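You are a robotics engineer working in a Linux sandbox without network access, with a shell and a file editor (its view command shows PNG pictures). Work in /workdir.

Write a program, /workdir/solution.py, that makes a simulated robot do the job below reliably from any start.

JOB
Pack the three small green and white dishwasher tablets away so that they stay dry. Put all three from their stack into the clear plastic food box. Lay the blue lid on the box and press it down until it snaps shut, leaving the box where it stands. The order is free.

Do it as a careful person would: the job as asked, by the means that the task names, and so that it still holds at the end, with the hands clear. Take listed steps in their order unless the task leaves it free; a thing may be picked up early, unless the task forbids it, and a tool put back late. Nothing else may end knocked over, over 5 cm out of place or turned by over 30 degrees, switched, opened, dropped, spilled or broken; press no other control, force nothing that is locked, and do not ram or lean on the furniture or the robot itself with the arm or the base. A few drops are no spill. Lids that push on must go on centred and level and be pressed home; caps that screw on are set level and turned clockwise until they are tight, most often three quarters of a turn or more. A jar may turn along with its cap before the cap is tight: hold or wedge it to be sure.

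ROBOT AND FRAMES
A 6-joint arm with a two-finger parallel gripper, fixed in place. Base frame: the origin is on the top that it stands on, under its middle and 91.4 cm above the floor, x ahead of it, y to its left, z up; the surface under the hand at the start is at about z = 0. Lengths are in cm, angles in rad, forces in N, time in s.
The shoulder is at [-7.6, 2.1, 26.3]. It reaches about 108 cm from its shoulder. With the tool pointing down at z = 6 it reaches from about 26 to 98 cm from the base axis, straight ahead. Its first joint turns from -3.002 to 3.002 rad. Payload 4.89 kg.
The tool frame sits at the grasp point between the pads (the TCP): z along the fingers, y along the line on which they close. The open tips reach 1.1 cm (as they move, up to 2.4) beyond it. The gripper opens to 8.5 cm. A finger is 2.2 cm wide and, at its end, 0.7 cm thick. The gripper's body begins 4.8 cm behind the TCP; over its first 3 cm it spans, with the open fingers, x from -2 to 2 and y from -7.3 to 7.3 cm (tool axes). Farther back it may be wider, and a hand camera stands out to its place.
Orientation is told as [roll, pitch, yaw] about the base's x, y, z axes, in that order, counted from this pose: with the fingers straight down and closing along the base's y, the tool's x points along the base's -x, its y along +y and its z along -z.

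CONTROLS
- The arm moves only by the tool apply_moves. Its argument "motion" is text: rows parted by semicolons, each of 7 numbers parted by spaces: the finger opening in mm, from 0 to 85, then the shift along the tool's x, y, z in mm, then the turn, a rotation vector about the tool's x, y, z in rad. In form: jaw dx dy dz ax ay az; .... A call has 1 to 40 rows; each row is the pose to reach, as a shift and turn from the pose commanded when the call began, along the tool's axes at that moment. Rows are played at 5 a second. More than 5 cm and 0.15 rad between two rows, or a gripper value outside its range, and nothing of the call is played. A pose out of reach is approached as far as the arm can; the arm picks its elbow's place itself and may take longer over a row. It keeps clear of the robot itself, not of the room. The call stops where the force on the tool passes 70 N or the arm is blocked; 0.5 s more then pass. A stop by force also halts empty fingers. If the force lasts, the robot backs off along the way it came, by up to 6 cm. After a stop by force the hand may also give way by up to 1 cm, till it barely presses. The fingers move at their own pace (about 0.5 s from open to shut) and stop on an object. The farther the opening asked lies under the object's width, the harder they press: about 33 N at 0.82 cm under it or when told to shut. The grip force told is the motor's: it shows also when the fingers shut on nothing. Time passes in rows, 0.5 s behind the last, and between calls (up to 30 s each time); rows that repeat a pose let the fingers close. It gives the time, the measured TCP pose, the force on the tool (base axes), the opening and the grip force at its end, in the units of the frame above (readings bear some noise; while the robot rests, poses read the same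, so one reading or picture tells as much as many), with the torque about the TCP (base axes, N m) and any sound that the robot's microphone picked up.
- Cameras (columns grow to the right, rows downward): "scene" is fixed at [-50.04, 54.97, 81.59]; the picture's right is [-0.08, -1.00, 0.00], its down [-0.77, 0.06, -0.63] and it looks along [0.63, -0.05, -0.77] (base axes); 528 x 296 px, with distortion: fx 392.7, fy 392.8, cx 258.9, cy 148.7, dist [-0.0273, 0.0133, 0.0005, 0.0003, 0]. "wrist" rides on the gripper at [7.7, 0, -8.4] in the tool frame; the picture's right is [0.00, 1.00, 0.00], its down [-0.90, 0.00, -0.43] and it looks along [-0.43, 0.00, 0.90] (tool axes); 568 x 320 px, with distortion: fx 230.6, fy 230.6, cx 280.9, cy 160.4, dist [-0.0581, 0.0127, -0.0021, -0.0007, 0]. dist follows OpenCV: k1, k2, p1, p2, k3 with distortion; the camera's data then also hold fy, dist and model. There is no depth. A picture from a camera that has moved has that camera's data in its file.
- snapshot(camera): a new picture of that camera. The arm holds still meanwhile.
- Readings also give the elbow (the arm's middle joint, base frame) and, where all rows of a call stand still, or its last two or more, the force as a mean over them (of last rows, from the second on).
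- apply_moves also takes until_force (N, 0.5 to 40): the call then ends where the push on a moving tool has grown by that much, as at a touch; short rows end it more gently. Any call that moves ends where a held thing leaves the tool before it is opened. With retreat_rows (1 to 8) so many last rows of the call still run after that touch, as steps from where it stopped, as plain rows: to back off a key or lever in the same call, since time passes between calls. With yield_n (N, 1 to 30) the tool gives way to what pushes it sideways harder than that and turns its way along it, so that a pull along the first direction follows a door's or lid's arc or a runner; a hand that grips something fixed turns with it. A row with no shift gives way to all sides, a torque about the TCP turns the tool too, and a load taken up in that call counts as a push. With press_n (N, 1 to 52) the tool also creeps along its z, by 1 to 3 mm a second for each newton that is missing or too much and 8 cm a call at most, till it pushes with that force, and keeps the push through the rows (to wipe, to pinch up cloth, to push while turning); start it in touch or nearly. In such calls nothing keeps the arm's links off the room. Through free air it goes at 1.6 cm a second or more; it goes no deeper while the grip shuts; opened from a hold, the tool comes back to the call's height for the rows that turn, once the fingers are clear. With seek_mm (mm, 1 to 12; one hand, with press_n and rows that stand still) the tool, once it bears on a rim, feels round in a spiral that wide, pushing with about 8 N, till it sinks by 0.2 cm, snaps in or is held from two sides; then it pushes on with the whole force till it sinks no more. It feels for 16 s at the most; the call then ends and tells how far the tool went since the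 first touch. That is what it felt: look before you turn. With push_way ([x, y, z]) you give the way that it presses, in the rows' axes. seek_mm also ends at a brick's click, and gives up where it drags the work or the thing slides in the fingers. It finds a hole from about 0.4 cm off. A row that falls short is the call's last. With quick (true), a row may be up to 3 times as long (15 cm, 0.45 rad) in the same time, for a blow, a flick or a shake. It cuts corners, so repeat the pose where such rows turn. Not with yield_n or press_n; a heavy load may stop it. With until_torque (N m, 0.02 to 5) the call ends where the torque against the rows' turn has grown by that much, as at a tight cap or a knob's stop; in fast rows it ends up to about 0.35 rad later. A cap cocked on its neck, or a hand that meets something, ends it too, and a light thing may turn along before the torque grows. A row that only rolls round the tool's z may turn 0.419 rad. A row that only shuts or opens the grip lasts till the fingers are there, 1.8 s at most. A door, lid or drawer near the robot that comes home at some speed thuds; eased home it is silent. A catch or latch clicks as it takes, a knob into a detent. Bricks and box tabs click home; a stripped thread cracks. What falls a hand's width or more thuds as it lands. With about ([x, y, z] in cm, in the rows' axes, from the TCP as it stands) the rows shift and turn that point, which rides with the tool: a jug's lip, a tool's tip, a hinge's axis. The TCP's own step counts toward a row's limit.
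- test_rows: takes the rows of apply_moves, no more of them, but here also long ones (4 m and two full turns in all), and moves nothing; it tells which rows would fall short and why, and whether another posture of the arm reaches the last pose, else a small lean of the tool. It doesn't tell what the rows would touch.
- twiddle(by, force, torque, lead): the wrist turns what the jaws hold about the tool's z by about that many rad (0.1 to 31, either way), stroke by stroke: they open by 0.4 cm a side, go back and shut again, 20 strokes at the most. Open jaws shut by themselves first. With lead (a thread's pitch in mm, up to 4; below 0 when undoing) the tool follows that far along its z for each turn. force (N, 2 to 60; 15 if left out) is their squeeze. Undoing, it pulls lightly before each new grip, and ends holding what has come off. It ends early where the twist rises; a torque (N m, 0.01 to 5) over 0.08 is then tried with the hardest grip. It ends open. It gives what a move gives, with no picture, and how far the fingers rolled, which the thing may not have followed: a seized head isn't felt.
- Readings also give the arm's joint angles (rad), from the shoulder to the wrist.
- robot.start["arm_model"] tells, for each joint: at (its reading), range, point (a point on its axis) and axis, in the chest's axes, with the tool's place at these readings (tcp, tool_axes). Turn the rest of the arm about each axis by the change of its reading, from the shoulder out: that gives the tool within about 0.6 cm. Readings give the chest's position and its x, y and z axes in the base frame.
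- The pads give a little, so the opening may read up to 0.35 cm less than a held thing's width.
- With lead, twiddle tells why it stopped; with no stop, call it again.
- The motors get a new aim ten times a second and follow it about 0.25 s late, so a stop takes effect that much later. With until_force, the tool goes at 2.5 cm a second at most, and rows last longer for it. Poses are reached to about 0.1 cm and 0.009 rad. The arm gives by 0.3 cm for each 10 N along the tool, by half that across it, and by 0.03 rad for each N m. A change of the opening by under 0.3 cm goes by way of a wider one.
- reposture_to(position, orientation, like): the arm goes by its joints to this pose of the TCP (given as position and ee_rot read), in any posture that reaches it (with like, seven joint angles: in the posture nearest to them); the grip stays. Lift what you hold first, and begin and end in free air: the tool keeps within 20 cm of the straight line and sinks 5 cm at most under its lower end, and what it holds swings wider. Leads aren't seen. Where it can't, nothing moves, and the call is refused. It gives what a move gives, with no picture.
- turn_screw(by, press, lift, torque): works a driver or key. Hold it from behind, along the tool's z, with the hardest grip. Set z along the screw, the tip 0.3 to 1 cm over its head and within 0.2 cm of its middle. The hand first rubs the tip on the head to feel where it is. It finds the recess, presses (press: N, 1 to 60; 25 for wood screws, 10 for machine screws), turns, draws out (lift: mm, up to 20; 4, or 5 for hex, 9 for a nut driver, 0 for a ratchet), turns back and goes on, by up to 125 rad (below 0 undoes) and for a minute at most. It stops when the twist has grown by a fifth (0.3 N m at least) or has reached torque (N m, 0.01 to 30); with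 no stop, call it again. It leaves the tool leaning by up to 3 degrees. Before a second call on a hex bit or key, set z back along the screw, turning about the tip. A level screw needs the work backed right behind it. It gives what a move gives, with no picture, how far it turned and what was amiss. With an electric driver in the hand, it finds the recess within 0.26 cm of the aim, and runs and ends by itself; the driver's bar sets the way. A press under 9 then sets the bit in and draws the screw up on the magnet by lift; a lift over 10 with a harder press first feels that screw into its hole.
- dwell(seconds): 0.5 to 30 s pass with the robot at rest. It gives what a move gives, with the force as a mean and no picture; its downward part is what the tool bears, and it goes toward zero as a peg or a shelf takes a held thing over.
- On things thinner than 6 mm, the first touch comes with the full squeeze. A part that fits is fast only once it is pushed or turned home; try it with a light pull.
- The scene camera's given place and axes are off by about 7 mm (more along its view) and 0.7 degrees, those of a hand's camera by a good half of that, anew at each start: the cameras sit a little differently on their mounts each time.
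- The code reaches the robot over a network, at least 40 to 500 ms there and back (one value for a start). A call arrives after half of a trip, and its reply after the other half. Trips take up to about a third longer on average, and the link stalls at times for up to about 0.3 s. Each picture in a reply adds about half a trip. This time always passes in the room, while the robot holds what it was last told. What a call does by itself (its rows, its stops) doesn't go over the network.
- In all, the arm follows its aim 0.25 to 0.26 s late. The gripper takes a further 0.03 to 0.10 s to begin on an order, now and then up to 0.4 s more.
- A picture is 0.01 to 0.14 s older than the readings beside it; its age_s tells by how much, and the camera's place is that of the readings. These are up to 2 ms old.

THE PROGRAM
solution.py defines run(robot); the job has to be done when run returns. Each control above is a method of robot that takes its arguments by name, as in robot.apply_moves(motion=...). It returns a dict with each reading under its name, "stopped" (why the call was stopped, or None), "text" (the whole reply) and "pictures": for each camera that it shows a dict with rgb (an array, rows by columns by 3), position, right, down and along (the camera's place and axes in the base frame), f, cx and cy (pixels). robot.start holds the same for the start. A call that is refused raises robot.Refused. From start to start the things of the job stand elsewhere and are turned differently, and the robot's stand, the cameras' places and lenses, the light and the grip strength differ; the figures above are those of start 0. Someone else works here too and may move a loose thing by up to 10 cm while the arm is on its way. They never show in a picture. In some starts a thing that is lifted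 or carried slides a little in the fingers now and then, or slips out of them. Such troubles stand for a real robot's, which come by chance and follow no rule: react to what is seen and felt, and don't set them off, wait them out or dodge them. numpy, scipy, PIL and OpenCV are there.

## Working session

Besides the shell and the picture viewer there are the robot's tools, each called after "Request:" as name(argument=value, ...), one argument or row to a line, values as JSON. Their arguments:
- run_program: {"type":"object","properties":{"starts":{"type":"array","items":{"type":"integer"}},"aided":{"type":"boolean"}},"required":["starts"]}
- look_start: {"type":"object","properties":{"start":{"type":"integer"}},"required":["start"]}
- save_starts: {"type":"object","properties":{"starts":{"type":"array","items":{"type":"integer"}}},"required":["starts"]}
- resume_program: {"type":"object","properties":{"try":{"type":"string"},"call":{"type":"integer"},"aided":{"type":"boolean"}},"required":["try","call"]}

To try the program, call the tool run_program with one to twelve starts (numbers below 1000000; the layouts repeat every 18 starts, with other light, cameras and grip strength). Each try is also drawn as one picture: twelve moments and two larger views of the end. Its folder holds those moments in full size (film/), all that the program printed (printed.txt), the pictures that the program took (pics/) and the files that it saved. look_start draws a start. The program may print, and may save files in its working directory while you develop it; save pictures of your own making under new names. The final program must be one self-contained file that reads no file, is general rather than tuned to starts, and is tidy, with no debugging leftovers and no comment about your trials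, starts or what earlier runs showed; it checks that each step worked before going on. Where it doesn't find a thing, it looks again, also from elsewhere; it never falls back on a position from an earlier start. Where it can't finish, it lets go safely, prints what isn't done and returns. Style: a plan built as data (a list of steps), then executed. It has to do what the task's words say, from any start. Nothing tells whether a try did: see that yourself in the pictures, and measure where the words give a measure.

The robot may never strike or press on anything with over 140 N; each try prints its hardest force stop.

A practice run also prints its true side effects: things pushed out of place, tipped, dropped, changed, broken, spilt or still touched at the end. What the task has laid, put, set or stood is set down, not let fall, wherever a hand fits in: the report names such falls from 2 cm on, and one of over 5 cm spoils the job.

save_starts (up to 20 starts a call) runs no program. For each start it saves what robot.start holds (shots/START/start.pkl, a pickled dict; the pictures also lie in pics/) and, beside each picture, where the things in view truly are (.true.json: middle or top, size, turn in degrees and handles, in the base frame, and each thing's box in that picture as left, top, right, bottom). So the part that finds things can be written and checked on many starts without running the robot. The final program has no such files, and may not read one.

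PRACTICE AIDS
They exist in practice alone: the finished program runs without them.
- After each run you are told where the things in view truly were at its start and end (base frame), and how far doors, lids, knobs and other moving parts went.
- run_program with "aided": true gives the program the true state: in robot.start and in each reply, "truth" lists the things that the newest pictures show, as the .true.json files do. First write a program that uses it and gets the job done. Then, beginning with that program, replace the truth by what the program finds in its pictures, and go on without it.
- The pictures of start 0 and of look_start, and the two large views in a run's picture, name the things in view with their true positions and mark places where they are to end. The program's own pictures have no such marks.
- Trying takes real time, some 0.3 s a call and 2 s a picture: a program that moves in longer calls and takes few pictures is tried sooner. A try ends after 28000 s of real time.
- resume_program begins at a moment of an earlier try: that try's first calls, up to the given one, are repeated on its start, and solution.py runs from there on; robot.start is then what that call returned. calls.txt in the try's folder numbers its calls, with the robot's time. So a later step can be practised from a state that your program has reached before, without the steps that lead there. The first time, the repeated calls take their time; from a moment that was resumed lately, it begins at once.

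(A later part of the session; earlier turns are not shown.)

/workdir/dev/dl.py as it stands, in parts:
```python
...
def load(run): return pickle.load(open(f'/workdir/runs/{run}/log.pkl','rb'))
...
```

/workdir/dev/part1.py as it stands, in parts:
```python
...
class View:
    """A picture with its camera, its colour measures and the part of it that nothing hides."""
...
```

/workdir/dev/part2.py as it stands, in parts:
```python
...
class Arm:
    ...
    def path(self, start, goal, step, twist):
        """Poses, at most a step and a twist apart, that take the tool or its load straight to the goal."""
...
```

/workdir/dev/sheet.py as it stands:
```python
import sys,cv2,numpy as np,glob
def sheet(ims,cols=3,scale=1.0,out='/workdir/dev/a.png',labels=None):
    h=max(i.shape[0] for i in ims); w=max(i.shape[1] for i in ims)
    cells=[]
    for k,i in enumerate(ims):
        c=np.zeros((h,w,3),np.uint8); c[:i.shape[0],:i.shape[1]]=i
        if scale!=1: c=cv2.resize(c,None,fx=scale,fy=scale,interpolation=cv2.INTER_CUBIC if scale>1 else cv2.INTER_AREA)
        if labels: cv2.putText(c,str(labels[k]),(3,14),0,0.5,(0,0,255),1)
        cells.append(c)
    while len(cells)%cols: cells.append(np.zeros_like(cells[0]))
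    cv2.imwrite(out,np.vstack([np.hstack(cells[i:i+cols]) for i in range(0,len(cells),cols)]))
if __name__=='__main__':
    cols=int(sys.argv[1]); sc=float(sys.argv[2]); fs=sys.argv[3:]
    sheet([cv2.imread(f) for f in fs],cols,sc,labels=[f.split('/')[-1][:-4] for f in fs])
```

View /workdir/runs/037_start41/film.png

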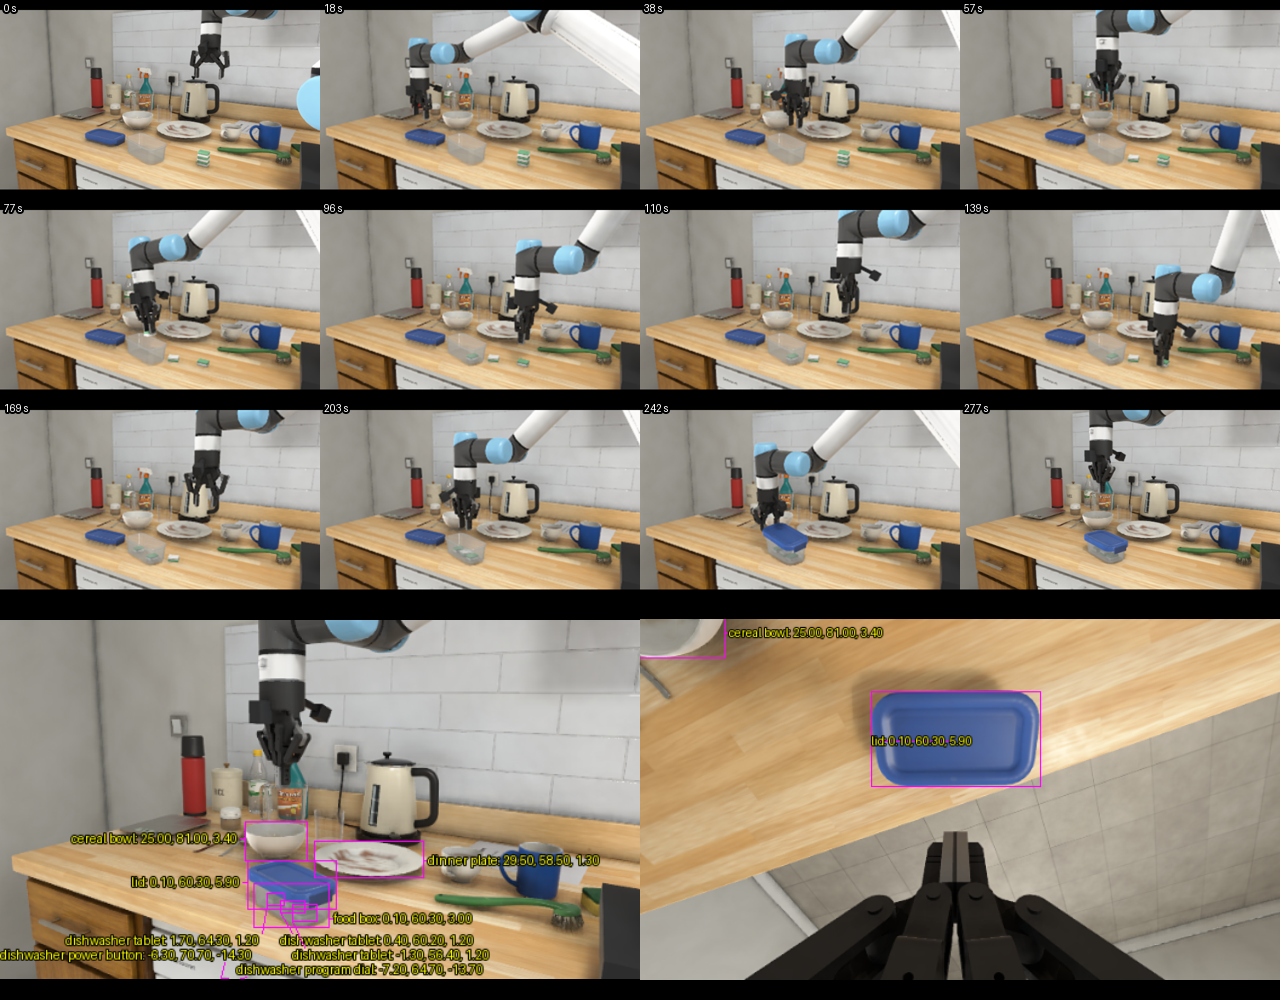

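```bash
cd /workdir && cat > dev/verify.py <<'E'
import sys,glob,json,re
sys.path.insert(0,'/workdir/dev')
exec(open('/workdir/dev/part1.py').read())
from sheet import sheet
run=sys.argv[1]
ims=[];labs=[]
for d in sorted(glob.glob(f'/workdir/runs/{run}_start*'),key=lambda s:int(s.split('start')[-1])):
    pics=sorted(glob.glob(d+'/pics/*_wrist.png'))
    best=None
    for p in pics[::-1]:
        j=json.load(open(p[:-4]+'.json')); im=cv2.imread(p); j['rgb']=im[:,:,::-1]
        v=View(j)
        if v.is_blue[40:220,150:420].mean()<0.02 and v.is_green[20:220,100:470].sum()>1500 and abs(j['position'][2]-20.9)<1.0:
            best=im[0:230,110:460]; break
    if best is None: best=np.zeros((230,350,3),np.uint8)
    end=cv2.imread(sorted(glob.glob(d+'/film/*.png'))[-1]); end=cv2.resize(end,(409,230),interpolation=cv2.INTER_AREA)
    ims.append(np.hstack([best,end])); labs.append(d.split('_')[-1])
sheet(ims,2,labels=labs)
E
python3 dev/verify.py 037
```

```text
(no output)
```

View /workdir/dev/a.png

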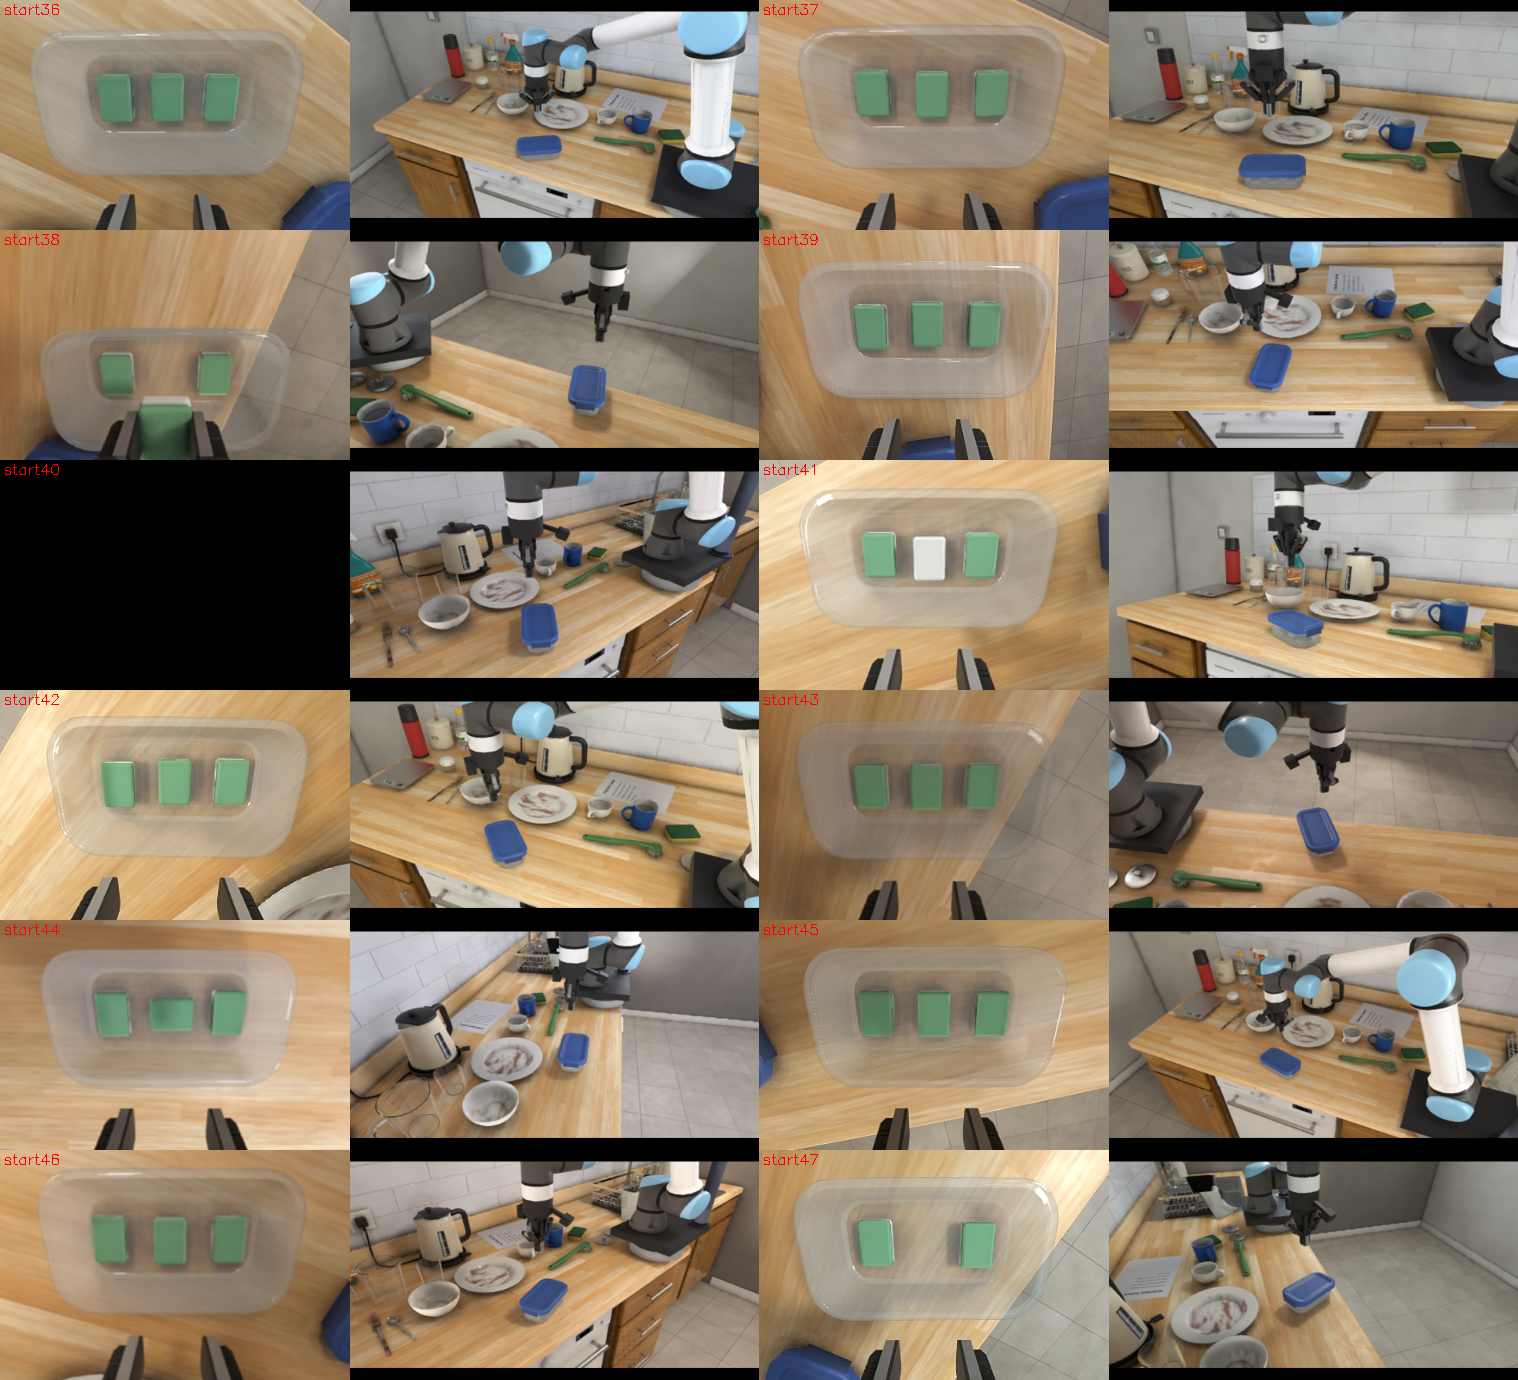

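```bash
cd /workdir && python3 - <<'E'
s=open('dev/verify.py').read()
s=s.replace("if v.is_blue[40:220,150:420].mean()<0.02 and v.is_green[20:220,100:470].sum()>1500 and abs(j['position'][2]-20.9)<1.0:","if v.is_blue[40:150,180:390].mean()<0.1 and v.is_green[40:140,170:400].sum()>1500:")
s=s.replace("    pics=sorted(","    if sys.argv[2:] and d.split('start')[-1] not in sys.argv[2:]: continue\n    pics=sorted(")
open('dev/verify.py','w').write(s)
E
python3 dev/verify.py 037 38 40 47
```

```text
(no output)
```

View /workdir/dev/a.png

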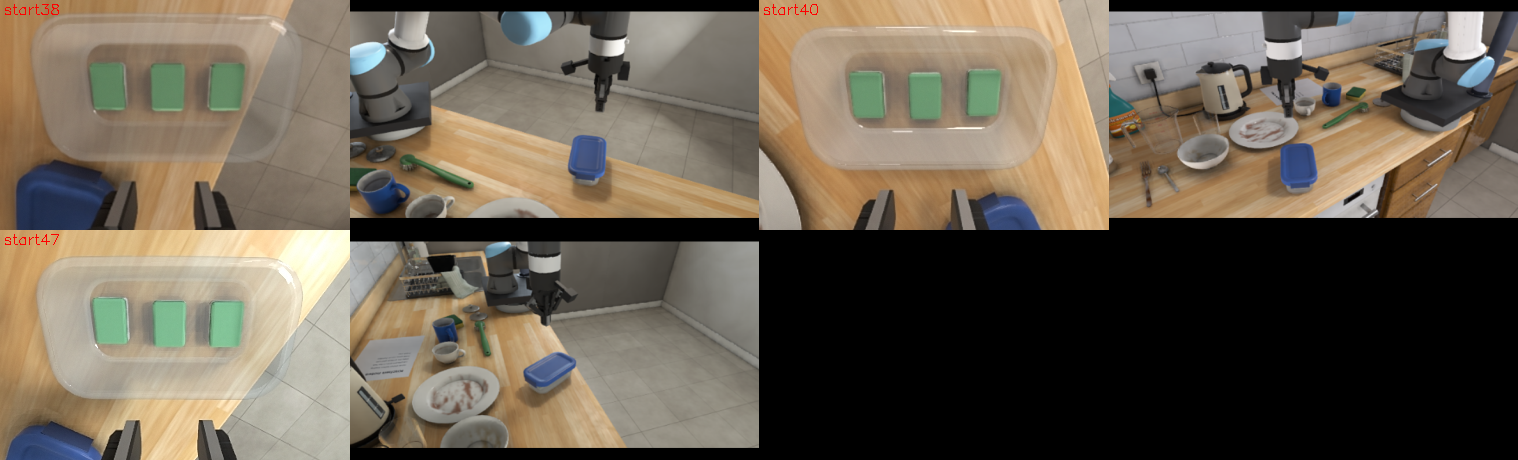

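Request:
run_program(
  starts=[48,49,50,51,52,53,20417,31288,45903,58761,67342,79115],
)

```text
start 48: the program ran to its end; ended at 238 s after 129 calls; force stops 0; side effects: none; picture: runs/038_start48/film.png
truly, at the start (base frame, cm): dishwasher tablet middle [4.0, 40.0, 4.0], turned -90.0 degrees; food box top [6.1, 62.2, 0.4], turned -113.0 degrees; dishwasher tablet middle [4.0, 40.0, 2.4], turned -90.0 degrees; dishwasher tablet middle [4.0, 40.0, 0.8], turned -90.0 degrees; food box middle [6.1, 62.2, 3.0], turned -113.0 degrees
truly, at the end (base frame, cm): food box middle [6.7, 62.6, 3.0], turned -114.0 degrees; lid middle [6.7, 62.6, 5.9], turned 66.0 degrees; dinner plate middle [29.5, 58.5, 1.3], turned -90.0 degrees; cereal bowl middle [25.0, 81.0, 3.4], turned -90.0 degrees; teacup middle [31.5, 38.5, 3.1], turned 160.0 degrees; tumbler middle [41.0, 75.0, 4.6], turned -90.0 degrees; teaspoon middle [24.0, 93.0, 0.7], turned 7.0 degrees
truly, parts that move: dishwasher program dial turns from 0 (shut) to 240 (open) degrees: 0 at the start, 0 to 0 on the way, 0 at the end; kitchen scale tare button slides from 0 (shut) to 2 (open) mm: -0 at the start, -0 to -0 on the way, -0 at the end; end drawer slides from 0 (shut) to 420 (open) mm: 0 at the start, 0 to 0 on the way, 0 at the end; kettle switch turns from 0 (shut) to 14 (open) degrees: 0 at the start, 0 to 0 on the way, 0 at the end
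While trying to lay the lid on the box: the lid is no longer in the fingers.
The tablets are packed and the lid is shut.

start 49: the program ran to its end; ended at 203 s after 111 calls; force stops 0; side effects: none; picture: runs/038_start49/film.png
truly, at the start (base frame, cm): dishwasher tablet middle [4.0, 45.0, 4.0], turned -90.0 degrees; food box top [6.9, 64.0, 0.4], turned -175.0 degrees; dishwasher tablet middle [4.0, 45.0, 2.4], turned -90.0 degrees; dishwasher tablet middle [4.0, 45.0, 0.8], turned -90.0 degrees; food box middle [6.9, 64.0, 3.0], turned -175.0 degrees; mug middle [32.5, 30.0, 4.8], turned 110.0 degrees; teacup middle [31.5, 43.5, 3.1], turned 160.0 degrees; sheet of paper middle [55.0, 33.8, 0.0], its own corners [[42.8, 21.0, 0.1], [64.3, 18.8, 0.1], [67.2, 46.5, 0.0], [45.7, 48.8, 0.0]], 100% lying open; kettle lid middle [55.1, 68.4, 21.5], turned to -0.0 degrees (shut 0.0, open 82.0); kettle switch middle [45.4, 63.2, 3.8], turned to 0.0 degrees (shut 0.0, open 14.0); kettle middle [55.0, 65.6, 11.4], turned -90.0 degrees; dish brush middle [19.5, 32.0, 2.0], turned -87.0 degrees; sponge middle [31.5, 15.0, 1.6]; dinner plate middle [29.5, 63.5, 1.3], turned -90.0 degrees; kettle base middle [55.0, 68.8, 1.2], turned -90.0 degrees
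truly, at the end (base frame, cm): food box middle [7.7, 63.8, 3.0], turned -175.0 degrees; lid middle [7.7, 63.8, 5.9], turned 5.0 degrees; dinner plate middle [29.5, 63.5, 1.3], turned -90.0 degrees; cereal bowl middle [25.0, 86.0, 3.4], turned -90.0 degrees; teacup middle [31.5, 43.5, 3.1], turned 160.0 degrees; dishwasher program dial middle [-7.2, 69.8, -13.7], turned to 0.0 degrees (shut 0.0, open 240.0); tumbler middle [41.0, 80.0, 4.6], turned -90.0 degrees; kettle switch middle [45.4, 63.2, 3.8], turned to 0.0 degrees (shut 0.0, open 14.0); dish brush middle [19.5, 32.0, 2.0], turned -87.0 degrees
truly, parts that move: kettle lid turns from 0 (shut) to 82 (open) degrees: -0 at the start, -0 to -0 on the way, -0 at the end; kettle switch turns from 0 (shut) to 14 (open) degrees: 0 at the start, 0 to 0 on the way, 0 at the end; dishwasher program dial turns from 0 (shut) to 240 (open) degrees: 0 at the start, 0 to 0 on the way, 0 at the end; kitchen scale tare button slides from 0 (shut) to 2 (open) mm: -0 at the start, -0 to -0 on the way, -0 at the end; end drawer slides from 0 (shut) to 420 (open) mm: 0 at the start, 0 to 0 on the way, 0 at the end; dial turns from 0 (shut) to 355 (open) degrees: 0 at the start, 0 to 0 on the way, 0 at the end; top drawer slides from 0 (shut) to 420 (open) mm: 0 at the start, 0 to 0 on the way, 0 at the end
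The tablets are packed and the lid is shut.

start 50: the program ran to its end; ended at 215 s after 124 calls; force stops 0; side effects: none; picture: runs/038_start50/film.png
truly, at the start (base frame, cm): dishwasher tablet middle [31.1, 32.5, 4.0], turned -135.0 degrees; food box top [46.7, 50.3, 0.4], turned 90.0 degrees; dishwasher tablet middle [31.1, 32.5, 2.4], turned -135.0 degrees; dishwasher tablet middle [31.1, 32.5, 0.8], turned -135.0 degrees; food box middle [46.7, 50.3, 3.0], turned 90.0 degrees
truly, at the end (base frame, cm): food box middle [46.4, 49.8, 3.0], turned 90.0 degrees; lid middle [46.4, 49.8, 5.9], turned -90.0 degrees; cereal bowl middle [75.0, 46.7, 3.4], turned -135.0 degrees; dinner plate middle [62.2, 27.6, 1.3], turned -135.0 degrees; dishwasher program dial middle [40.7, 58.0, -13.7], turned to 0.0 degrees (shut 0.0, open 240.0); dishwasher power button middle [45.6, 61.6, -14.3], slid to -0.0 (shut 0.0, open 0.2); teaspoon middle [82.7, 55.9, 0.7], turned -38.0 degrees; teacup middle [49.5, 12.0, 3.1], turned 115.0 degrees; tumbler middle [82.0, 31.1, 4.6], turned -135.0 degrees
truly, parts that move: dishwasher program dial turns from 0 (shut) to 240 (open) degrees: 0 at the start, 0 to 0 on the way, 0 at the end; dishwasher power button slides from 0 (shut) to 2 (open) mm: -0 at the start, -0 to -0 on the way, -0 at the end; kitchen scale tare button slides from 0 (shut) to 2 (open) mm: -0 at the start, -0 to -0 on the way, -0 at the end; dial turns from 0 (shut) to 355 (open) degrees: 0 at the start, 0 to 0 on the way, 0 at the end; top drawer slides from 0 (shut) to 420 (open) mm: 0 at the start, 0 to 0 on the way, 0 at the end; kettle switch turns from 0 (shut) to 14 (open) degrees: 0 at the start, 0 to 0 on the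 way, 0 at the end
The tablets are packed and the lid is shut.

start 51: the program ran to its end; ended at 209 s after 111 calls; force stops 0; side effects: none; picture: runs/038_start51/film.png
truly, at the start (base frame, cm): dishwasher tablet middle [4.0, 40.0, 4.0], turned -90.0 degrees; food box top [7.0, 58.3, 0.4], turned 97.0 degrees; dishwasher tablet middle [4.0, 40.0, 2.4], turned -90.0 degrees; dishwasher tablet middle [4.0, 40.0, 0.8], turned -90.0 degrees; food box middle [7.0, 58.3, 3.0], turned 97.0 degrees; teacup middle [31.5, 38.5, 3.1], turned 160.0 degrees; dish brush middle [19.5, 27.0, 2.0], turned -87.0 degrees; mug middle [32.5, 25.0, 4.8], turned 110.0 degrees; dinner plate middle [29.5, 58.5, 1.3], turned -90.0 degrees
truly, at the end (base frame, cm): dishwasher tablet middle [7.0, 53.1, 1.2], turned -175.0 degrees; food box top [6.6, 57.8, 0.4], turned 97.0 degrees; dishwasher tablet middle [6.0, 62.3, 1.2], turned -173.0 degrees; dishwasher tablet middle [6.6, 57.7, 1.2], turned -174.0 degrees; food box middle [6.6, 57.8, 3.0], turned 97.0 degrees; lid middle [6.6, 57.8, 5.9], turned -83.0 degrees; dinner plate middle [29.5, 58.5, 1.3], turned -90.0 degrees; cereal bowl middle [25.0, 81.0, 3.4], turned -90.0 degrees; teacup middle [31.5, 38.5, 3.1], turned 160.0 degrees; dish brush middle [19.5, 27.0, 2.0], turned -87.0 degrees; kettle switch middle [45.3, 58.3, 3.8], turned to 0.0 degrees (shut 0.0, open 14.0); tumbler middle [41.0, 75.0, 4.6], turned -90.0 degrees
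truly, parts that move: kitchen scale tare button slides from 0 (shut) to 2 (open) mm: -0 at the start, -0 to -0 on the way, -0 at the end; end drawer slides from 0 (shut) to 420 (open) mm: 0 at the start, 0 to 0 on the way, 0 at the end; dial turns from 0 (shut) to 355 (open) degrees: 0 at the start, 0 to 0 on the way, 0 at the end; kettle switch turns from 0 (shut) to 14 (open) degrees: 0 at the start, 0 to 0 on the way, 0 at the end; top drawer slides from 0 (shut) to 420 (open) mm: 0 at the start, 0 to 0 on the way, 0 at the end
The tablets are packed and the lid is shut.

start 52: the program ran to its end; ended at 218 s after 109 calls; force stops 0; side effects: none; picture: runs/038_start52/film.png
truly, at the start (base frame, cm): dishwasher tablet middle [4.0, 40.0, 4.0], turned -90.0 degrees; food box top [-0.1, 53.0, 0.4], turned -161.0 degrees; dishwasher tablet middle [4.0, 40.0, 2.4], turned -90.0 degrees; dishwasher tablet middle [4.0, 40.0, 0.8], turned -90.0 degrees; food box middle [-0.1, 53.0, 3.0], turned -161.0 degrees; mug middle [32.5, 25.0, 4.8], turned 110.0 degrees; teacup middle [31.5, 38.5, 3.1], turned 160.0 degrees; dish brush middle [19.5, 27.0, 2.0], turned -87.0 degrees; kettle lid middle [55.1, 63.5, 21.5], turned to -0.0 degrees (shut 0.0, open 82.0); sponge middle [31.5, 10.0, 1.6]; sheet of paper middle [55.0, 28.8, 0.0], its own corners [[42.8, 16.1, 0.1], [64.3, 13.8, 0.1], [67.2, 41.5, 0.0], [45.7, 43.8, 0.0]], 100% lying open; kettle switch middle [45.3, 58.3, 3.8], turned to 0.0 degrees (shut 0.0, open 14.0); dinner plate middle [29.5, 58.5, 1.3], turned -90.0 degrees
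truly, at the end (base frame, cm): dishwasher tablet middle [-3.9, 51.6, 1.2], turned -70.0 degrees; food box middle [0.6, 52.7, 3.0], turned -161.0 degrees; lid middle [0.6, 52.8, 6.1], turned 19.0 degrees; dinner plate middle [29.5, 58.5, 1.3], turned -90.0 degrees; dishwasher program dial middle [-7.2, 64.7, -13.7], turned to 0.0 degrees (shut 0.0, open 240.0); teacup middle [31.5, 38.5, 3.1], turned 160.0 degrees; dish brush middle [19.5, 27.0, 2.0], turned -87.0 degrees; cereal bowl middle [25.0, 81.0, 3.4], turned -90.0 degrees; dishwasher power button middle [-6.3, 70.7, -14.3], slid to -0.0 (shut 0.0, open 0.2); dishwasher start button middle [-6.3, 36.7, -14.3], slid to -0.0 (shut 0.0, open 0.2)
truly, parts that move: kettle lid turns from 0 (shut) to 82 (open) degrees: -0 at the start, -0 to -0 on the way, -0 at the end; kettle switch turns from 0 (shut) to 14 (open) degrees: 0 at the start, 0 to 0 on the way, 0 at the end; dishwasher program dial turns from 0 (shut) to 240 (open) degrees: 0 at the start, 0 to 0 on the way, 0 at the end; dishwasher power button slides from 0 (shut) to 2 (open) mm: -0 at the start, -0 to -0 on the way, -0 at the end; kitchen scale tare button slides from 0 (shut) to 2 (open) mm: -0 at the start, -0 to -0 on the way, -0 at the end; end drawer slides from 0 (shut) to 420 (open) mm: 0 at the start, 0 to 0 on the way, 0 at the end; dishwasher start button slides from 0 (shut) to 2 (open) mm: -0 at the start, -0 to -0 on the way, -0 at the end; top drawer slides from 0 (shut) to 420 (open) mm: 0 at the start, 0 to 0 on the way, 0 at the end
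The tablets are packed and the lid is shut.

start 53: the program ran to its end; ended at 221 s after 128 calls; force stops 0; side effects: none; picture: runs/038_start53/film.png
truly, at the start (base frame, cm): dishwasher tablet middle [31.1, 25.5, 4.0], turned -135.0 degrees; food box top [41.8, 46.3, 0.4], turned 157.0 degrees; dishwasher tablet middle [31.1, 25.5, 2.4], turned -135.0 degrees; dishwasher tablet middle [31.1, 25.5, 0.8], turned -135.0 degrees; food box middle [41.8, 46.3, 3.0], turned 157.0 degrees; lid middle [61.5, 55.9, 1.8], turned -135.0 degrees
truly, at the end (base frame, cm): food box middle [42.0, 45.7, 3.0], turned 157.0 degrees; lid middle [42.0, 45.8, 6.1], turned 157.0 degrees; dinner plate middle [62.2, 20.5, 1.3], turned -135.0 degrees; cereal bowl middle [74.9, 39.6, 3.4], turned -135.0 degrees
truly, parts that move: kitchen scale tare button slides from 0 (shut) to 2 (open) mm: -0 at the start, -0 to -0 on the way, -0 at the end; end drawer slides from 0 (shut) to 420 (open) mm: 0 at the start, 0 to 0 on the way, 0 at the end; dial turns from 0 (shut) to 355 (open) degrees: 0 at the start, 0 to 0 on the way, 0 at the end
While trying to put tablet 3 of 3 into the box: the fingers closed to 1.4 cm, not on the tablet.
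The tablets are packed and the lid is shut.

start 20417: the program ran to its end; ended at 215 s after 110 calls; force stops 0; side effects: none; picture: runs/038_start20417/film.png
truly, at the start (base frame, cm): dishwasher tablet middle [4.0, 40.0, 4.0], turned -90.0 degrees; dishwasher tablet middle [4.0, 40.0, 2.4], turned -90.0 degrees; dishwasher tablet middle [4.0, 40.0, 0.8], turned -90.0 degrees; food box middle [-0.5, 59.8, 3.0], turned -111.0 degrees; dinner plate middle [29.5, 58.5, 1.3], turned -90.0 degrees; teacup middle [31.5, 38.5, 3.1], turned 160.0 degrees; kettle lid middle [55.1, 63.4, 21.5], turned to -0.0 degrees (shut 0.0, open 82.0); kettle switch middle [45.4, 58.2, 3.8], turned to 0.0 degrees (shut 0.0, open 14.0); cereal bowl middle [25.0, 81.0, 3.4], turned -90.0 degrees; tumbler middle [41.0, 75.0, 4.6], turned -90.0 degrees; kettle middle [55.0, 60.6, 11.4], turned -90.0 degrees; mug middle [32.5, 25.0, 4.8], turned 110.0 degrees; dish brush middle [19.5, 27.0, 2.0], turned -87.0 degrees
truly, at the end (base frame, cm): food box middle [0.0, 59.9, 3.0], turned -111.0 degrees; lid middle [0.0, 59.9, 5.9], turned 69.0 degrees; dinner plate middle [29.5, 58.5, 1.3], turned -90.0 degrees; dishwasher program dial middle [-7.2, 64.8, -13.7], turned to 0.0 degrees (shut 0.0, open 240.0); cereal bowl middle [25.0, 81.0, 3.4], turned -90.0 degrees; dishwasher power button middle [-6.3, 70.8, -14.3], slid to -0.0 (shut 0.0, open 0.2)
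truly, parts that move: kettle lid turns from 0 (shut) to 82 (open) degrees: -0 at the start, -0 to -0 on the way, -0 at the end; kettle switch turns from 0 (shut) to 14 (open) degrees: 0 at the start, 0 to 0 on the way, 0 at the end; dishwasher program dial turns from 0 (shut) to 240 (open) degrees: 0 at the start, 0 to 0 on the way, 0 at the end; dishwasher power button slides from 0 (shut) to 2 (open) mm: -0 at the start, -0 to -0 on the way, -0 at the end; kitchen scale tare button slides from 0 (shut) to 2 (open) mm: -0 at the start, -0 to -0 on the way, -0 at the end; end drawer slides from 0 (shut) to 420 (open) mm: 0 at the start, 0 to 0 on the way, 0 at the end
The tablets are packed and the lid is shut.

start 31288: the program ran to its end; ended at 214 s after 113 calls; force stops 0; side effects: none; picture: runs/038_start31288/film.png
truly, at the start (base frame, cm): dishwasher tablet middle [4.0, 40.0, 4.0], turned -90.0 degrees; food box top [2.3, 62.2, 0.4], turned -30.0 degrees; dishwasher tablet middle [4.0, 40.0, 2.4], turned -90.0 degrees; dishwasher tablet middle [4.0, 40.0, 0.8], turned -90.0 degrees; food box middle [2.3, 62.2, 3.0], turned -30.0 degrees; teacup middle [31.5, 38.5, 3.1], turned 160.0 degrees; dish brush middle [19.5, 27.0, 2.0], turned -87.0 degrees; mug middle [32.5, 25.0, 4.8], turned 110.0 degrees; dinner plate middle [29.5, 58.5, 1.3], turned -90.0 degrees; kettle switch middle [45.3, 58.3, 3.8], turned to 0.0 degrees (shut 0.0, open 14.0); sponge middle [31.5, 10.0, 1.6]; kettle lid middle [55.1, 63.5, 21.5], turned to -0.0 degrees (shut 0.0, open 82.0); sink plug middle [20.0, 5.0, 1.4], turned -90.0 degrees
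truly, at the end (base frame, cm): food box middle [2.4, 61.7, 3.0], turned -30.0 degrees; lid middle [2.4, 61.7, 6.1], turned -30.0 degrees; cereal bowl middle [25.0, 81.0, 3.4], turned -90.0 degrees; dinner plate middle [29.5, 58.5, 1.3], turned -90.0 degrees; dishwasher program dial middle [-7.2, 64.7, -13.7], turned to 0.0 degrees (shut 0.0, open 240.0); teacup middle [31.5, 38.5, 3.1], turned 160.0 degrees; teaspoon middle [24.0, 93.0, 0.7], turned 7.0 degrees
truly, parts that move: kettle switch turns from 0 (shut) to 14 (open) degrees: 0 at the start, 0 to 0 on the way, 0 at the end; kettle lid turns from 0 (shut) to 82 (open) degrees: -0 at the start, -0 to -0 on the way, -0 at the end; dishwasher program dial turns from 0 (shut) to 240 (open) degrees: 0 at the start, 0 to 0 on the way, 0 at the end; kitchen scale tare button slides from 0 (shut) to 2 (open) mm: -0 at the start, -0 to -0 on the way, -0 at the end; end drawer slides from 0 (shut) to 420 (open) mm: 0 at the start, 0 to 0 on the way, 0 at the end; dial turns from 0 (shut) to 355 (open) degrees: 0 at the start, 0 to 0 on the way, 0 at the end; dishwasher start button slides from 0 (shut) to 2 (open) mm: -0 at the start, -0 to -0 on the way, -0 at the end; top drawer slides from 0 (shut) to 420 (open) mm: 0 at the start, 0 to 0 on the way, 0 at the end
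The tablets are packed and the lid is shut.

start 45903: the program ran to its end; ended at 230 s after 111 calls; force stops 0; side effects: none; picture: runs/038_start45903/film.png
truly, at the start (base frame, cm): dishwasher tablet middle [4.0, 40.0, 4.0], turned -90.0 degrees; food box top [2.0, 62.0, 0.4], turned -11.0 degrees; dishwasher tablet middle [4.0, 40.0, 2.4], turned -90.0 degrees; dishwasher tablet middle [4.0, 40.0, 0.8], turned -90.0 degrees; food box middle [2.0, 62.0, 3.0], turned -11.0 degrees
truly, at the end (base frame, cm): food box middle [2.4, 61.5, 3.0], turned -11.0 degrees; lid middle [2.4, 61.5, 5.9], turned -11.0 degrees; cereal bowl middle [25.0, 81.0, 3.4], turned -90.0 degrees; dinner plate middle [29.5, 58.5, 1.3], turned -90.0 degrees; teacup middle [31.5, 38.5, 3.1], turned 160.0 degrees
truly, parts that move: kitchen scale tare button slides from 0 (shut) to 2 (open) mm: -0 at the start, -0 to -0 on the way, -0 at the end; end drawer slides from 0 (shut) to 420 (open) mm: 0 at the start, 0 to 0 on the way, 0 at the end; dial turns from 0 (shut) to 355 (open) degrees: 0 at the start, 0 to 0 on the way, 0 at the end; kettle switch turns from 0 (shut) to 14 (open) degrees: 0 at the start, 0 to 0 on the way, 0 at the end; top drawer slides from 0 (shut) to 420 (open) mm: 0 at the start, 0 to 0 on the way, 0 at the end
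The tablets are packed and the lid is shut.

start 58761: the program ran to its end; ended at 339 s after 151 calls; force stops 0; side effects: none; picture: runs/038_start58761/film.png
truly, at the start (base frame, cm): dishwasher tablet middle [4.0, 45.0, 4.0], turned -90.0 degrees; food box top [2.0, 64.0, 0.4], turned 76.0 degrees; dishwasher tablet middle [4.0, 45.0, 2.4], turned -90.0 degrees; dishwasher tablet middle [4.0, 45.0, 0.8], turned -90.0 degrees; food box middle [2.0, 64.0, 3.0], turned 76.0 degrees
truly, at the end (base frame, cm): food box middle [2.5, 64.8, 3.0], turned 77.0 degrees; lid middle [2.5, 64.9, 6.1], turned 77.0 degrees; cereal bowl middle [25.0, 86.0, 3.4], turned -90.0 degrees
truly, parts that move: dishwasher program dial turns from 0 (shut) to 240 (open) degrees: 0 at the start, 0 to 0 on the way, 0 at the end; kitchen scale tare button slides from 0 (shut) to 2 (open) mm: -0 at the start, -0 to -0 on the way, -0 at the end; end drawer slides from 0 (shut) to 420 (open) mm: 0 at the start, 0 to 0 on the way, 0 at the end; dial turns from 0 (shut) to 355 (open) degrees: 0 at the start, 0 to 0 on the way, 0 at the end; kettle switch turns from 0 (shut) to 14 (open) degrees: 0 at the start, 0 to 0 on the way, 0 at the end
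While trying to lay the lid on the box: the lid did not come down over the box's rim.
The tablets are packed and the lid is shut.

start 67342: the program ran to its end; ended at 209 s after 102 calls; force stops 0; side effects: none; picture: runs/038_start67342/film.png
truly, at the start (base frame, cm): dishwasher tablet middle [4.0, 40.0, 4.0], turned -90.0 degrees; food box top [2.3, 62.2, 0.4], turned -30.0 degrees; dishwasher tablet middle [4.0, 40.0, 2.4], turned -90.0 degrees; dishwasher tablet middle [4.0, 40.0, 0.8], turned -90.0 degrees; food box middle [2.3, 62.2, 3.0], turned -30.0 degrees; teacup middle [31.5, 38.5, 3.1], turned 160.0 degrees; mug middle [32.5, 25.0, 4.8], turned 110.0 degrees; dish brush middle [19.5, 27.0, 2.0], turned -87.0 degrees; kettle lid middle [55.1, 63.4, 21.5], turned to -0.0 degrees (shut 0.0, open 82.0); dinner plate middle [29.5, 58.5, 1.3], turned -90.0 degrees; kettle switch middle [45.4, 58.2, 3.8], turned to 0.0 degrees (shut 0.0, open 14.0); sponge middle [31.5, 10.0, 1.6]; sheet of paper middle [55.0, 28.8, 0.0], its own corners [[42.8, 16.0, 0.1], [64.3, 13.8, 0.1], [67.2, 41.5, 0.0], [45.7, 43.8, 0.0]], 100% lying open; kettle middle [55.0, 60.6, 11.4], turned -90.0 degrees
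truly, at the end (base frame, cm): food box middle [2.8, 61.5, 3.0], turned -31.0 degrees; lid middle [2.8, 61.5, 5.9], turned -31.0 degrees; dinner plate middle [29.5, 58.5, 1.3], turned -90.0 degrees; cereal bowl middle [25.0, 81.0, 3.4], turned -90.0 degrees; dishwasher program dial middle [-7.2, 64.8, -13.7], turned to 0.0 degrees (shut 0.0, open 240.0); teacup middle [31.5, 38.5, 3.1], turned 160.0 degrees; tumbler middle [41.0, 75.0, 4.6], turned -90.0 degrees; teaspoon middle [24.0, 93.0, 0.7], turned 7.0 degrees
truly, parts that move: kettle lid turns from 0 (shut) to 82 (open) degrees: -0 at the start, -0 to -0 on the way, -0 at the end; kettle switch turns from 0 (shut) to 14 (open) degrees: 0 at the start, 0 to 0 on the way, 0 at the end; dishwasher program dial turns from 0 (shut) to 240 (open) degrees: 0 at the start, 0 to 0 on the way, 0 at the end; kitchen scale tare button slides from 0 (shut) to 2 (open) mm: -0 at the start, -0 to -0 on the way, -0 at the end; end drawer slides from 0 (shut) to 420 (open) mm: 0 at the start, 0 to 0 on the way, 0 at the end; dial turns from 0 (shut) to 355 (open) degrees: 0 at the start, 0 to 0 on the way, 0 at the end; top drawer slides from 0 (shut) to 420 (open) mm: 0 at the start, 0 to 0 on the way, 0 at the end
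The tablets are packed and the lid is shut.

start 79115: the program ran to its end; ended at 216 s after 112 calls; force stops 0; side effects: none; picture: runs/038_start79115/film.png
truly, at the start (base frame, cm): dishwasher tablet middle [4.0, 40.0, 4.0], turned -90.0 degrees; food box top [-0.5, 59.8, 0.4], turned -111.0 degrees; dishwasher tablet middle [4.0, 40.0, 2.4], turned -90.0 degrees; dishwasher tablet middle [4.0, 40.0, 0.8], turned -90.0 degrees; food box middle [-0.5, 59.8, 3.0], turned -111.0 degrees
truly, at the end (base frame, cm): food box middle [-0.1, 60.2, 3.0], turned -111.0 degrees; lid middle [-0.1, 60.2, 5.9], turned 69.0 degrees; dishwasher program dial middle [-7.2, 64.8, -13.7], turned to 0.0 degrees (shut 0.0, open 240.0); dinner plate middle [29.5, 58.5, 1.3], turned -90.0 degrees; cereal bowl middle [25.0, 81.0, 3.4], turned -90.0 degrees; dishwasher power button middle [-6.3, 70.8, -14.3], slid to -0.0 (shut 0.0, open 0.2)
truly, parts that move: dishwasher program dial turns from 0 (shut) to 240 (open) degrees: 0 at the start, 0 to 0 on the way, 0 at the end; dishwasher power button slides from 0 (shut) to 2 (open) mm: -0 at the start, -0 to -0 on the way, -0 at the end; kitchen scale tare button slides from 0 (shut) to 2 (open) mm: -0 at the start, -0 to -0 on the way, -0 at the end; end drawer slides from 0 (shut) to 420 (open) mm: 0 at the start, 0 to 0 on the way, 0 at the end; dishwasher start button slides from 0 (shut) to 2 (open) mm: -0 at the start, -0 to -0 on the way, -0 at the end; kettle switch turns from 0 (shut) to 14 (open) degrees: 0 at the start, 0 to 0 on the way, 0 at the end; top drawer slides from 0 (shut) to 420 (open) mm: 0 at the start, 0 to 0 on the way, 0 at the end
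The tablets are packed and the lid is shut.
```

```bash
cd /workdir && python3 dev/verify.py 038
```

```text
(no output)
```

View /workdir/dev/a.png

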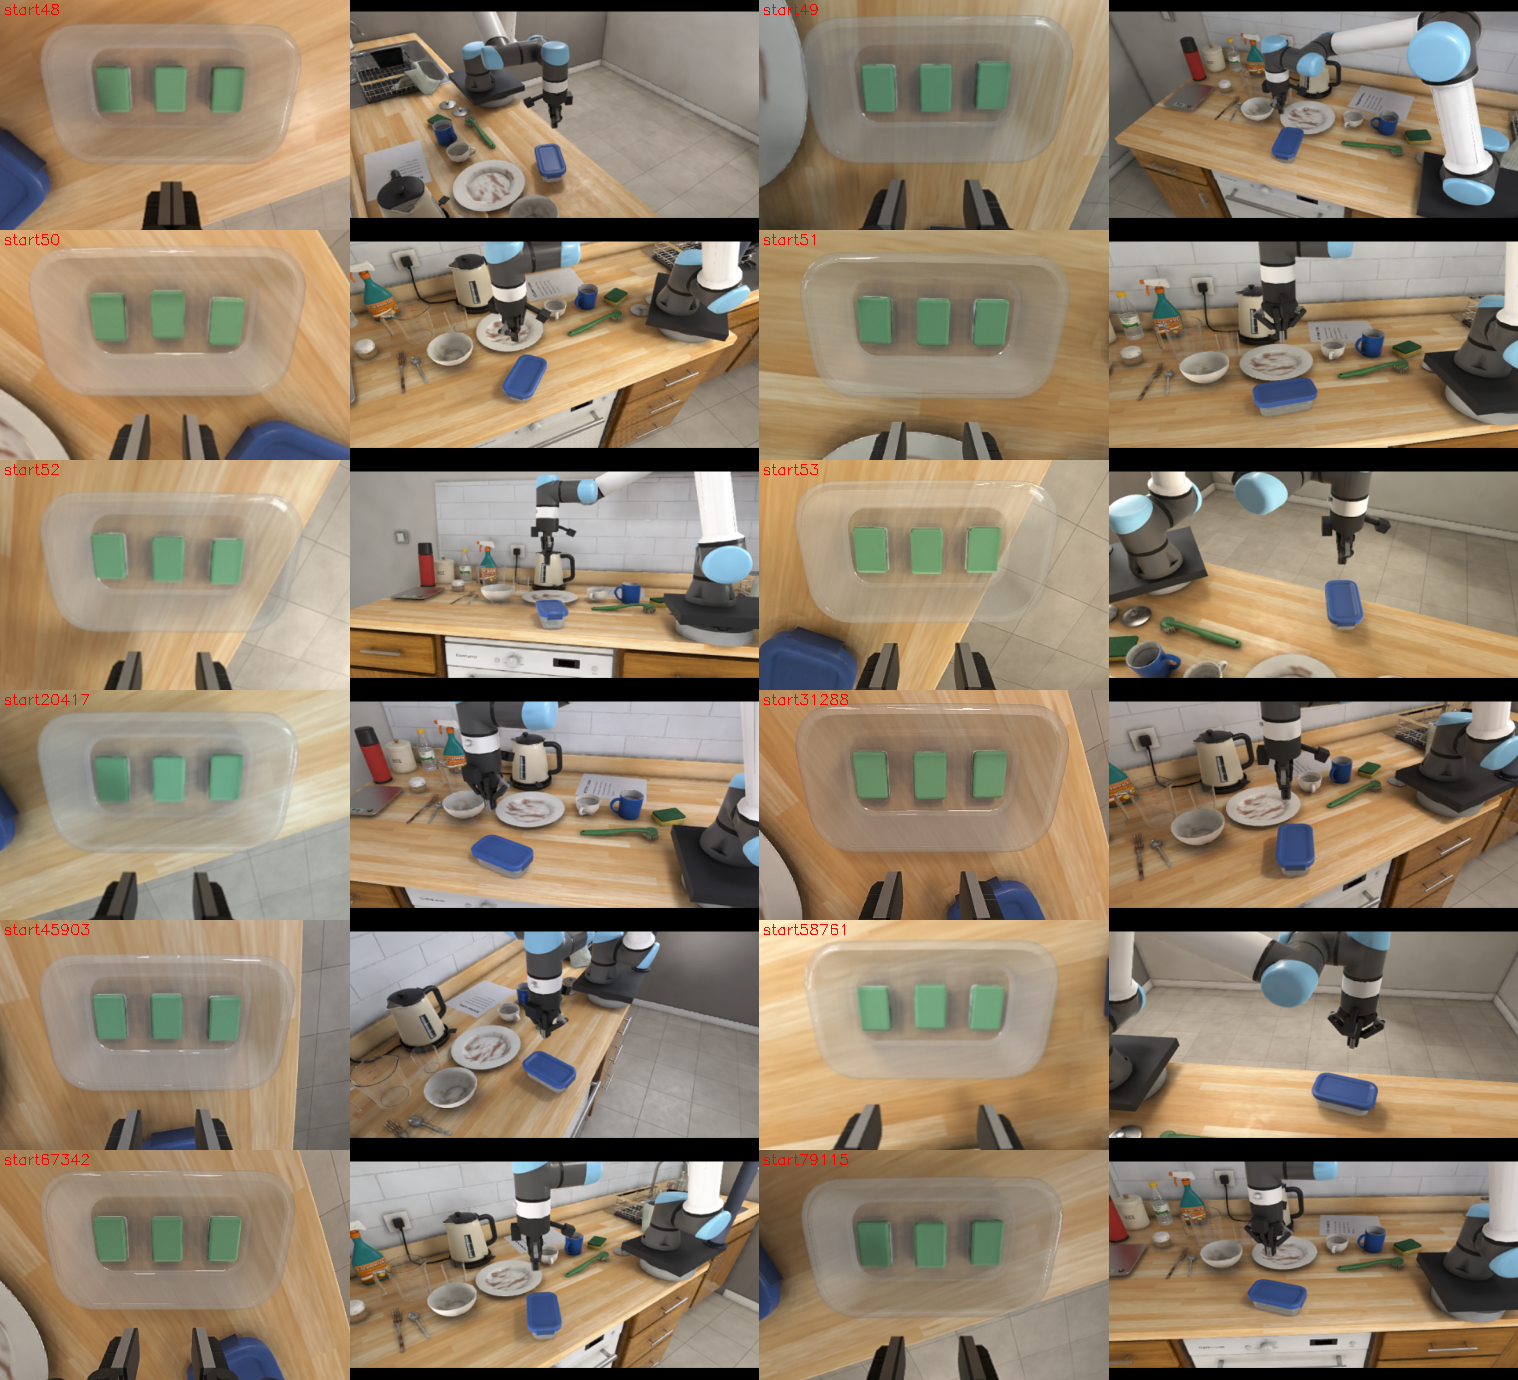

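```bash
cd /workdir && for d in runs/03[1346]_start*; do z=$(grep "PIC" $d/trace.txt | tail -1 | grep -o "lid \[[^]]*\] [-0-9.]* t[0-9.]*"); s=$(grep -n "snap" $d/trace.txt | cut -d' ' -f3 | tr '\n' ' '); echo "$d $z :: $s"; done; ls dev/x*.py; head -5 dev/x[1-46].py
```

```text
runs/031_start1 lid [-1.2, 56.8, 5.9] -70.0 t0 :: move<press_lid<carry_out 
runs/031_start18 lid [1.1, 56.4, 5.9] -61.0 t0 :: move<press_lid<carry_out 
runs/031_start20 lid [44.0, 54.0, 5.9] -29.0 t0 :: move<press_lid<carry_out 
runs/031_start21 lid [2.3, 61.6, 5.9] -11.0 t0 :: move<press_lid<carry_out 
runs/031_start22 lid [2.2, 61.6, 6.1] -30.0 t0 :: move<press_lid<carry_out 
runs/031_start23 lid [0.2, 60.1, 5.9] 70.0 t0 :: move<press_lid<carry_out 
runs/031_start7 lid [-1.1, 52.1, 5.9] 23.0 t0 :: move<press_lid<carry_out 
runs/031_start9 lid [2.5, 64.2, 6.1] 76.0 t0 :: move<press_lid<carry_out 
runs/033_start24 lid [2.6, 63.8, 5.9] 44.0 t0 :: move<press_lid<carry_out 
runs/033_start25 lid [-1.0, 52.4, 5.9] 23.0 t0 :: move<press_lid<carry_out 
runs/033_start26 lid [6.9, 52.8, 5.9] -88.0 t0 :: move<press_lid<carry_out 
runs/033_start27 lid [2.6, 64.4, 6.1] 76.0 t0 :: release<let_go<hook_lid_on 
runs/033_start28 lid [2.8, 61.7, 5.9] -72.0 t0 :: move<press_lid<carry_out 
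runs/033_start29 lid [0.8, 64.1, 5.9] 29.0 t0 :: move<press_lid<carry_out 
runs/033_start30 lid [6.7, 62.6, 5.9] 67.0 t0 :: move<press_lid<carry_out 
runs/033_start31 lid [7.3, 63.7, 5.9] 5.0 t0 :: move<press_lid<carry_out 
runs/033_start32 lid [46.5, 49.8, 6.1] -90.0 t0 :: move<press_lid<carry_out 
runs/033_start33 lid [6.8, 57.9, 5.9] -84.0 t0 :: move<press_lid<carry_out 
runs/033_start34 lid [0.4, 52.6, 5.9] 19.0 t0 :: move<press_lid<carry_out 
runs/033_start35 lid [42.3, 45.4, 5.9] 156.0 t0 :: move<press_lid<carry_out 
runs/034_start1001 lid [0.7, 64.1, 5.9] 29.0 t0 :: move<press_lid<carry_out 
runs/034_start10100 lid [44.1, 53.7, 5.9] -29.0 t0 :: move<press_lid<carry_out 
runs/034_start11111 lid [0.1, 60.4, 5.9] 69.0 t0 :: move<press_lid<carry_out 
runs/034_start12122 lid [7.1, 53.0, 6.1] -88.0 t0 :: move<press_lid<carry_out 
runs/034_start2012 lid [46.4, 49.9, 5.9] -90.0 t0 :: move<press_lid<carry_out 
runs/034_start3023 lid [42.1, 45.9, 5.9] 156.0 t0 :: move<press_lid<carry_out 
runs/034_start4034 lid [44.2, 53.8, 5.9] -29.0 t0 :: move<press_lid<carry_out 
runs/034_start5045 lid [0.0, 60.1, 5.9] 70.0 t0 :: move<press_lid<carry_out 
runs/034_start6056 lid [6.8, 52.7, 5.9] -88.0 t0 :: move<press_lid<carry_out 
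runs/034_start7067 lid [0.7, 64.1, 5.9] 30.0 t0 :: move<press_lid<carry_out 
runs/034_start8078 lid [46.4, 49.8, 5.9] -90.0 t0 :: move<press_lid<carry_out 
runs/034_start9089 lid [41.9, 45.8, 5.9] 157.0 t0 :: move<press_lid<carry_out 
runs/036_start14 lid [46.5, 49.6, 5.9] -90.0 t0 :: move<press_lid<carry_out 
runs/036_start17 lid [42.2, 45.8, 5.9] 157.0 t0 :: move<press_lid<carry_out 
runs/036_start2 lid [43.9, 53.8, 5.9] -29.0 t0 :: move<press_lid<carry_out 
runs/036_start5 lid [0.6, 60.2, 5.9] 70.0 t0 :: move<press_lid<carry_out 
dev/x1.py
dev/x2.py
dev/x3.py
dev/x4.py
dev/x5.py
dev/x5a.py
dev/x6.py
dev/x7.py
==> dev/x1.py <==


def _exp(robot):
    job = Job(robot); arm = job.arm
    job.box = shift(2.3, 62.2) @ turn(z=np.radians(-30)); job.lid = shift(4, 83, 1.9) @ turn(z=np.pi / 2)

==> dev/x2.py <==


def _truth(job, name):
    r = job.robot.snapshot(camera='wrist')
    ts = [t for t in r['truth'] if t['name'] == name and 'centre' in t and t.get('yaw') is not None]

==> dev/x3.py <==


def _true_lid():
    return [(t['centre'], t.get('yaw'), t.get('tilt')) for t in _LOG[-1]['truth'] if t['name'] == 'lid']
def _exp(robot):

==> dev/x4.py <==


def _exp(robot):
    job = Job(robot); arm = job.arm
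    arm.opening = 0.0

==> dev/x6.py <==


def _exp(robot):
    job = Job(robot); arm = job.arm
    arm.opening = 0.0
```

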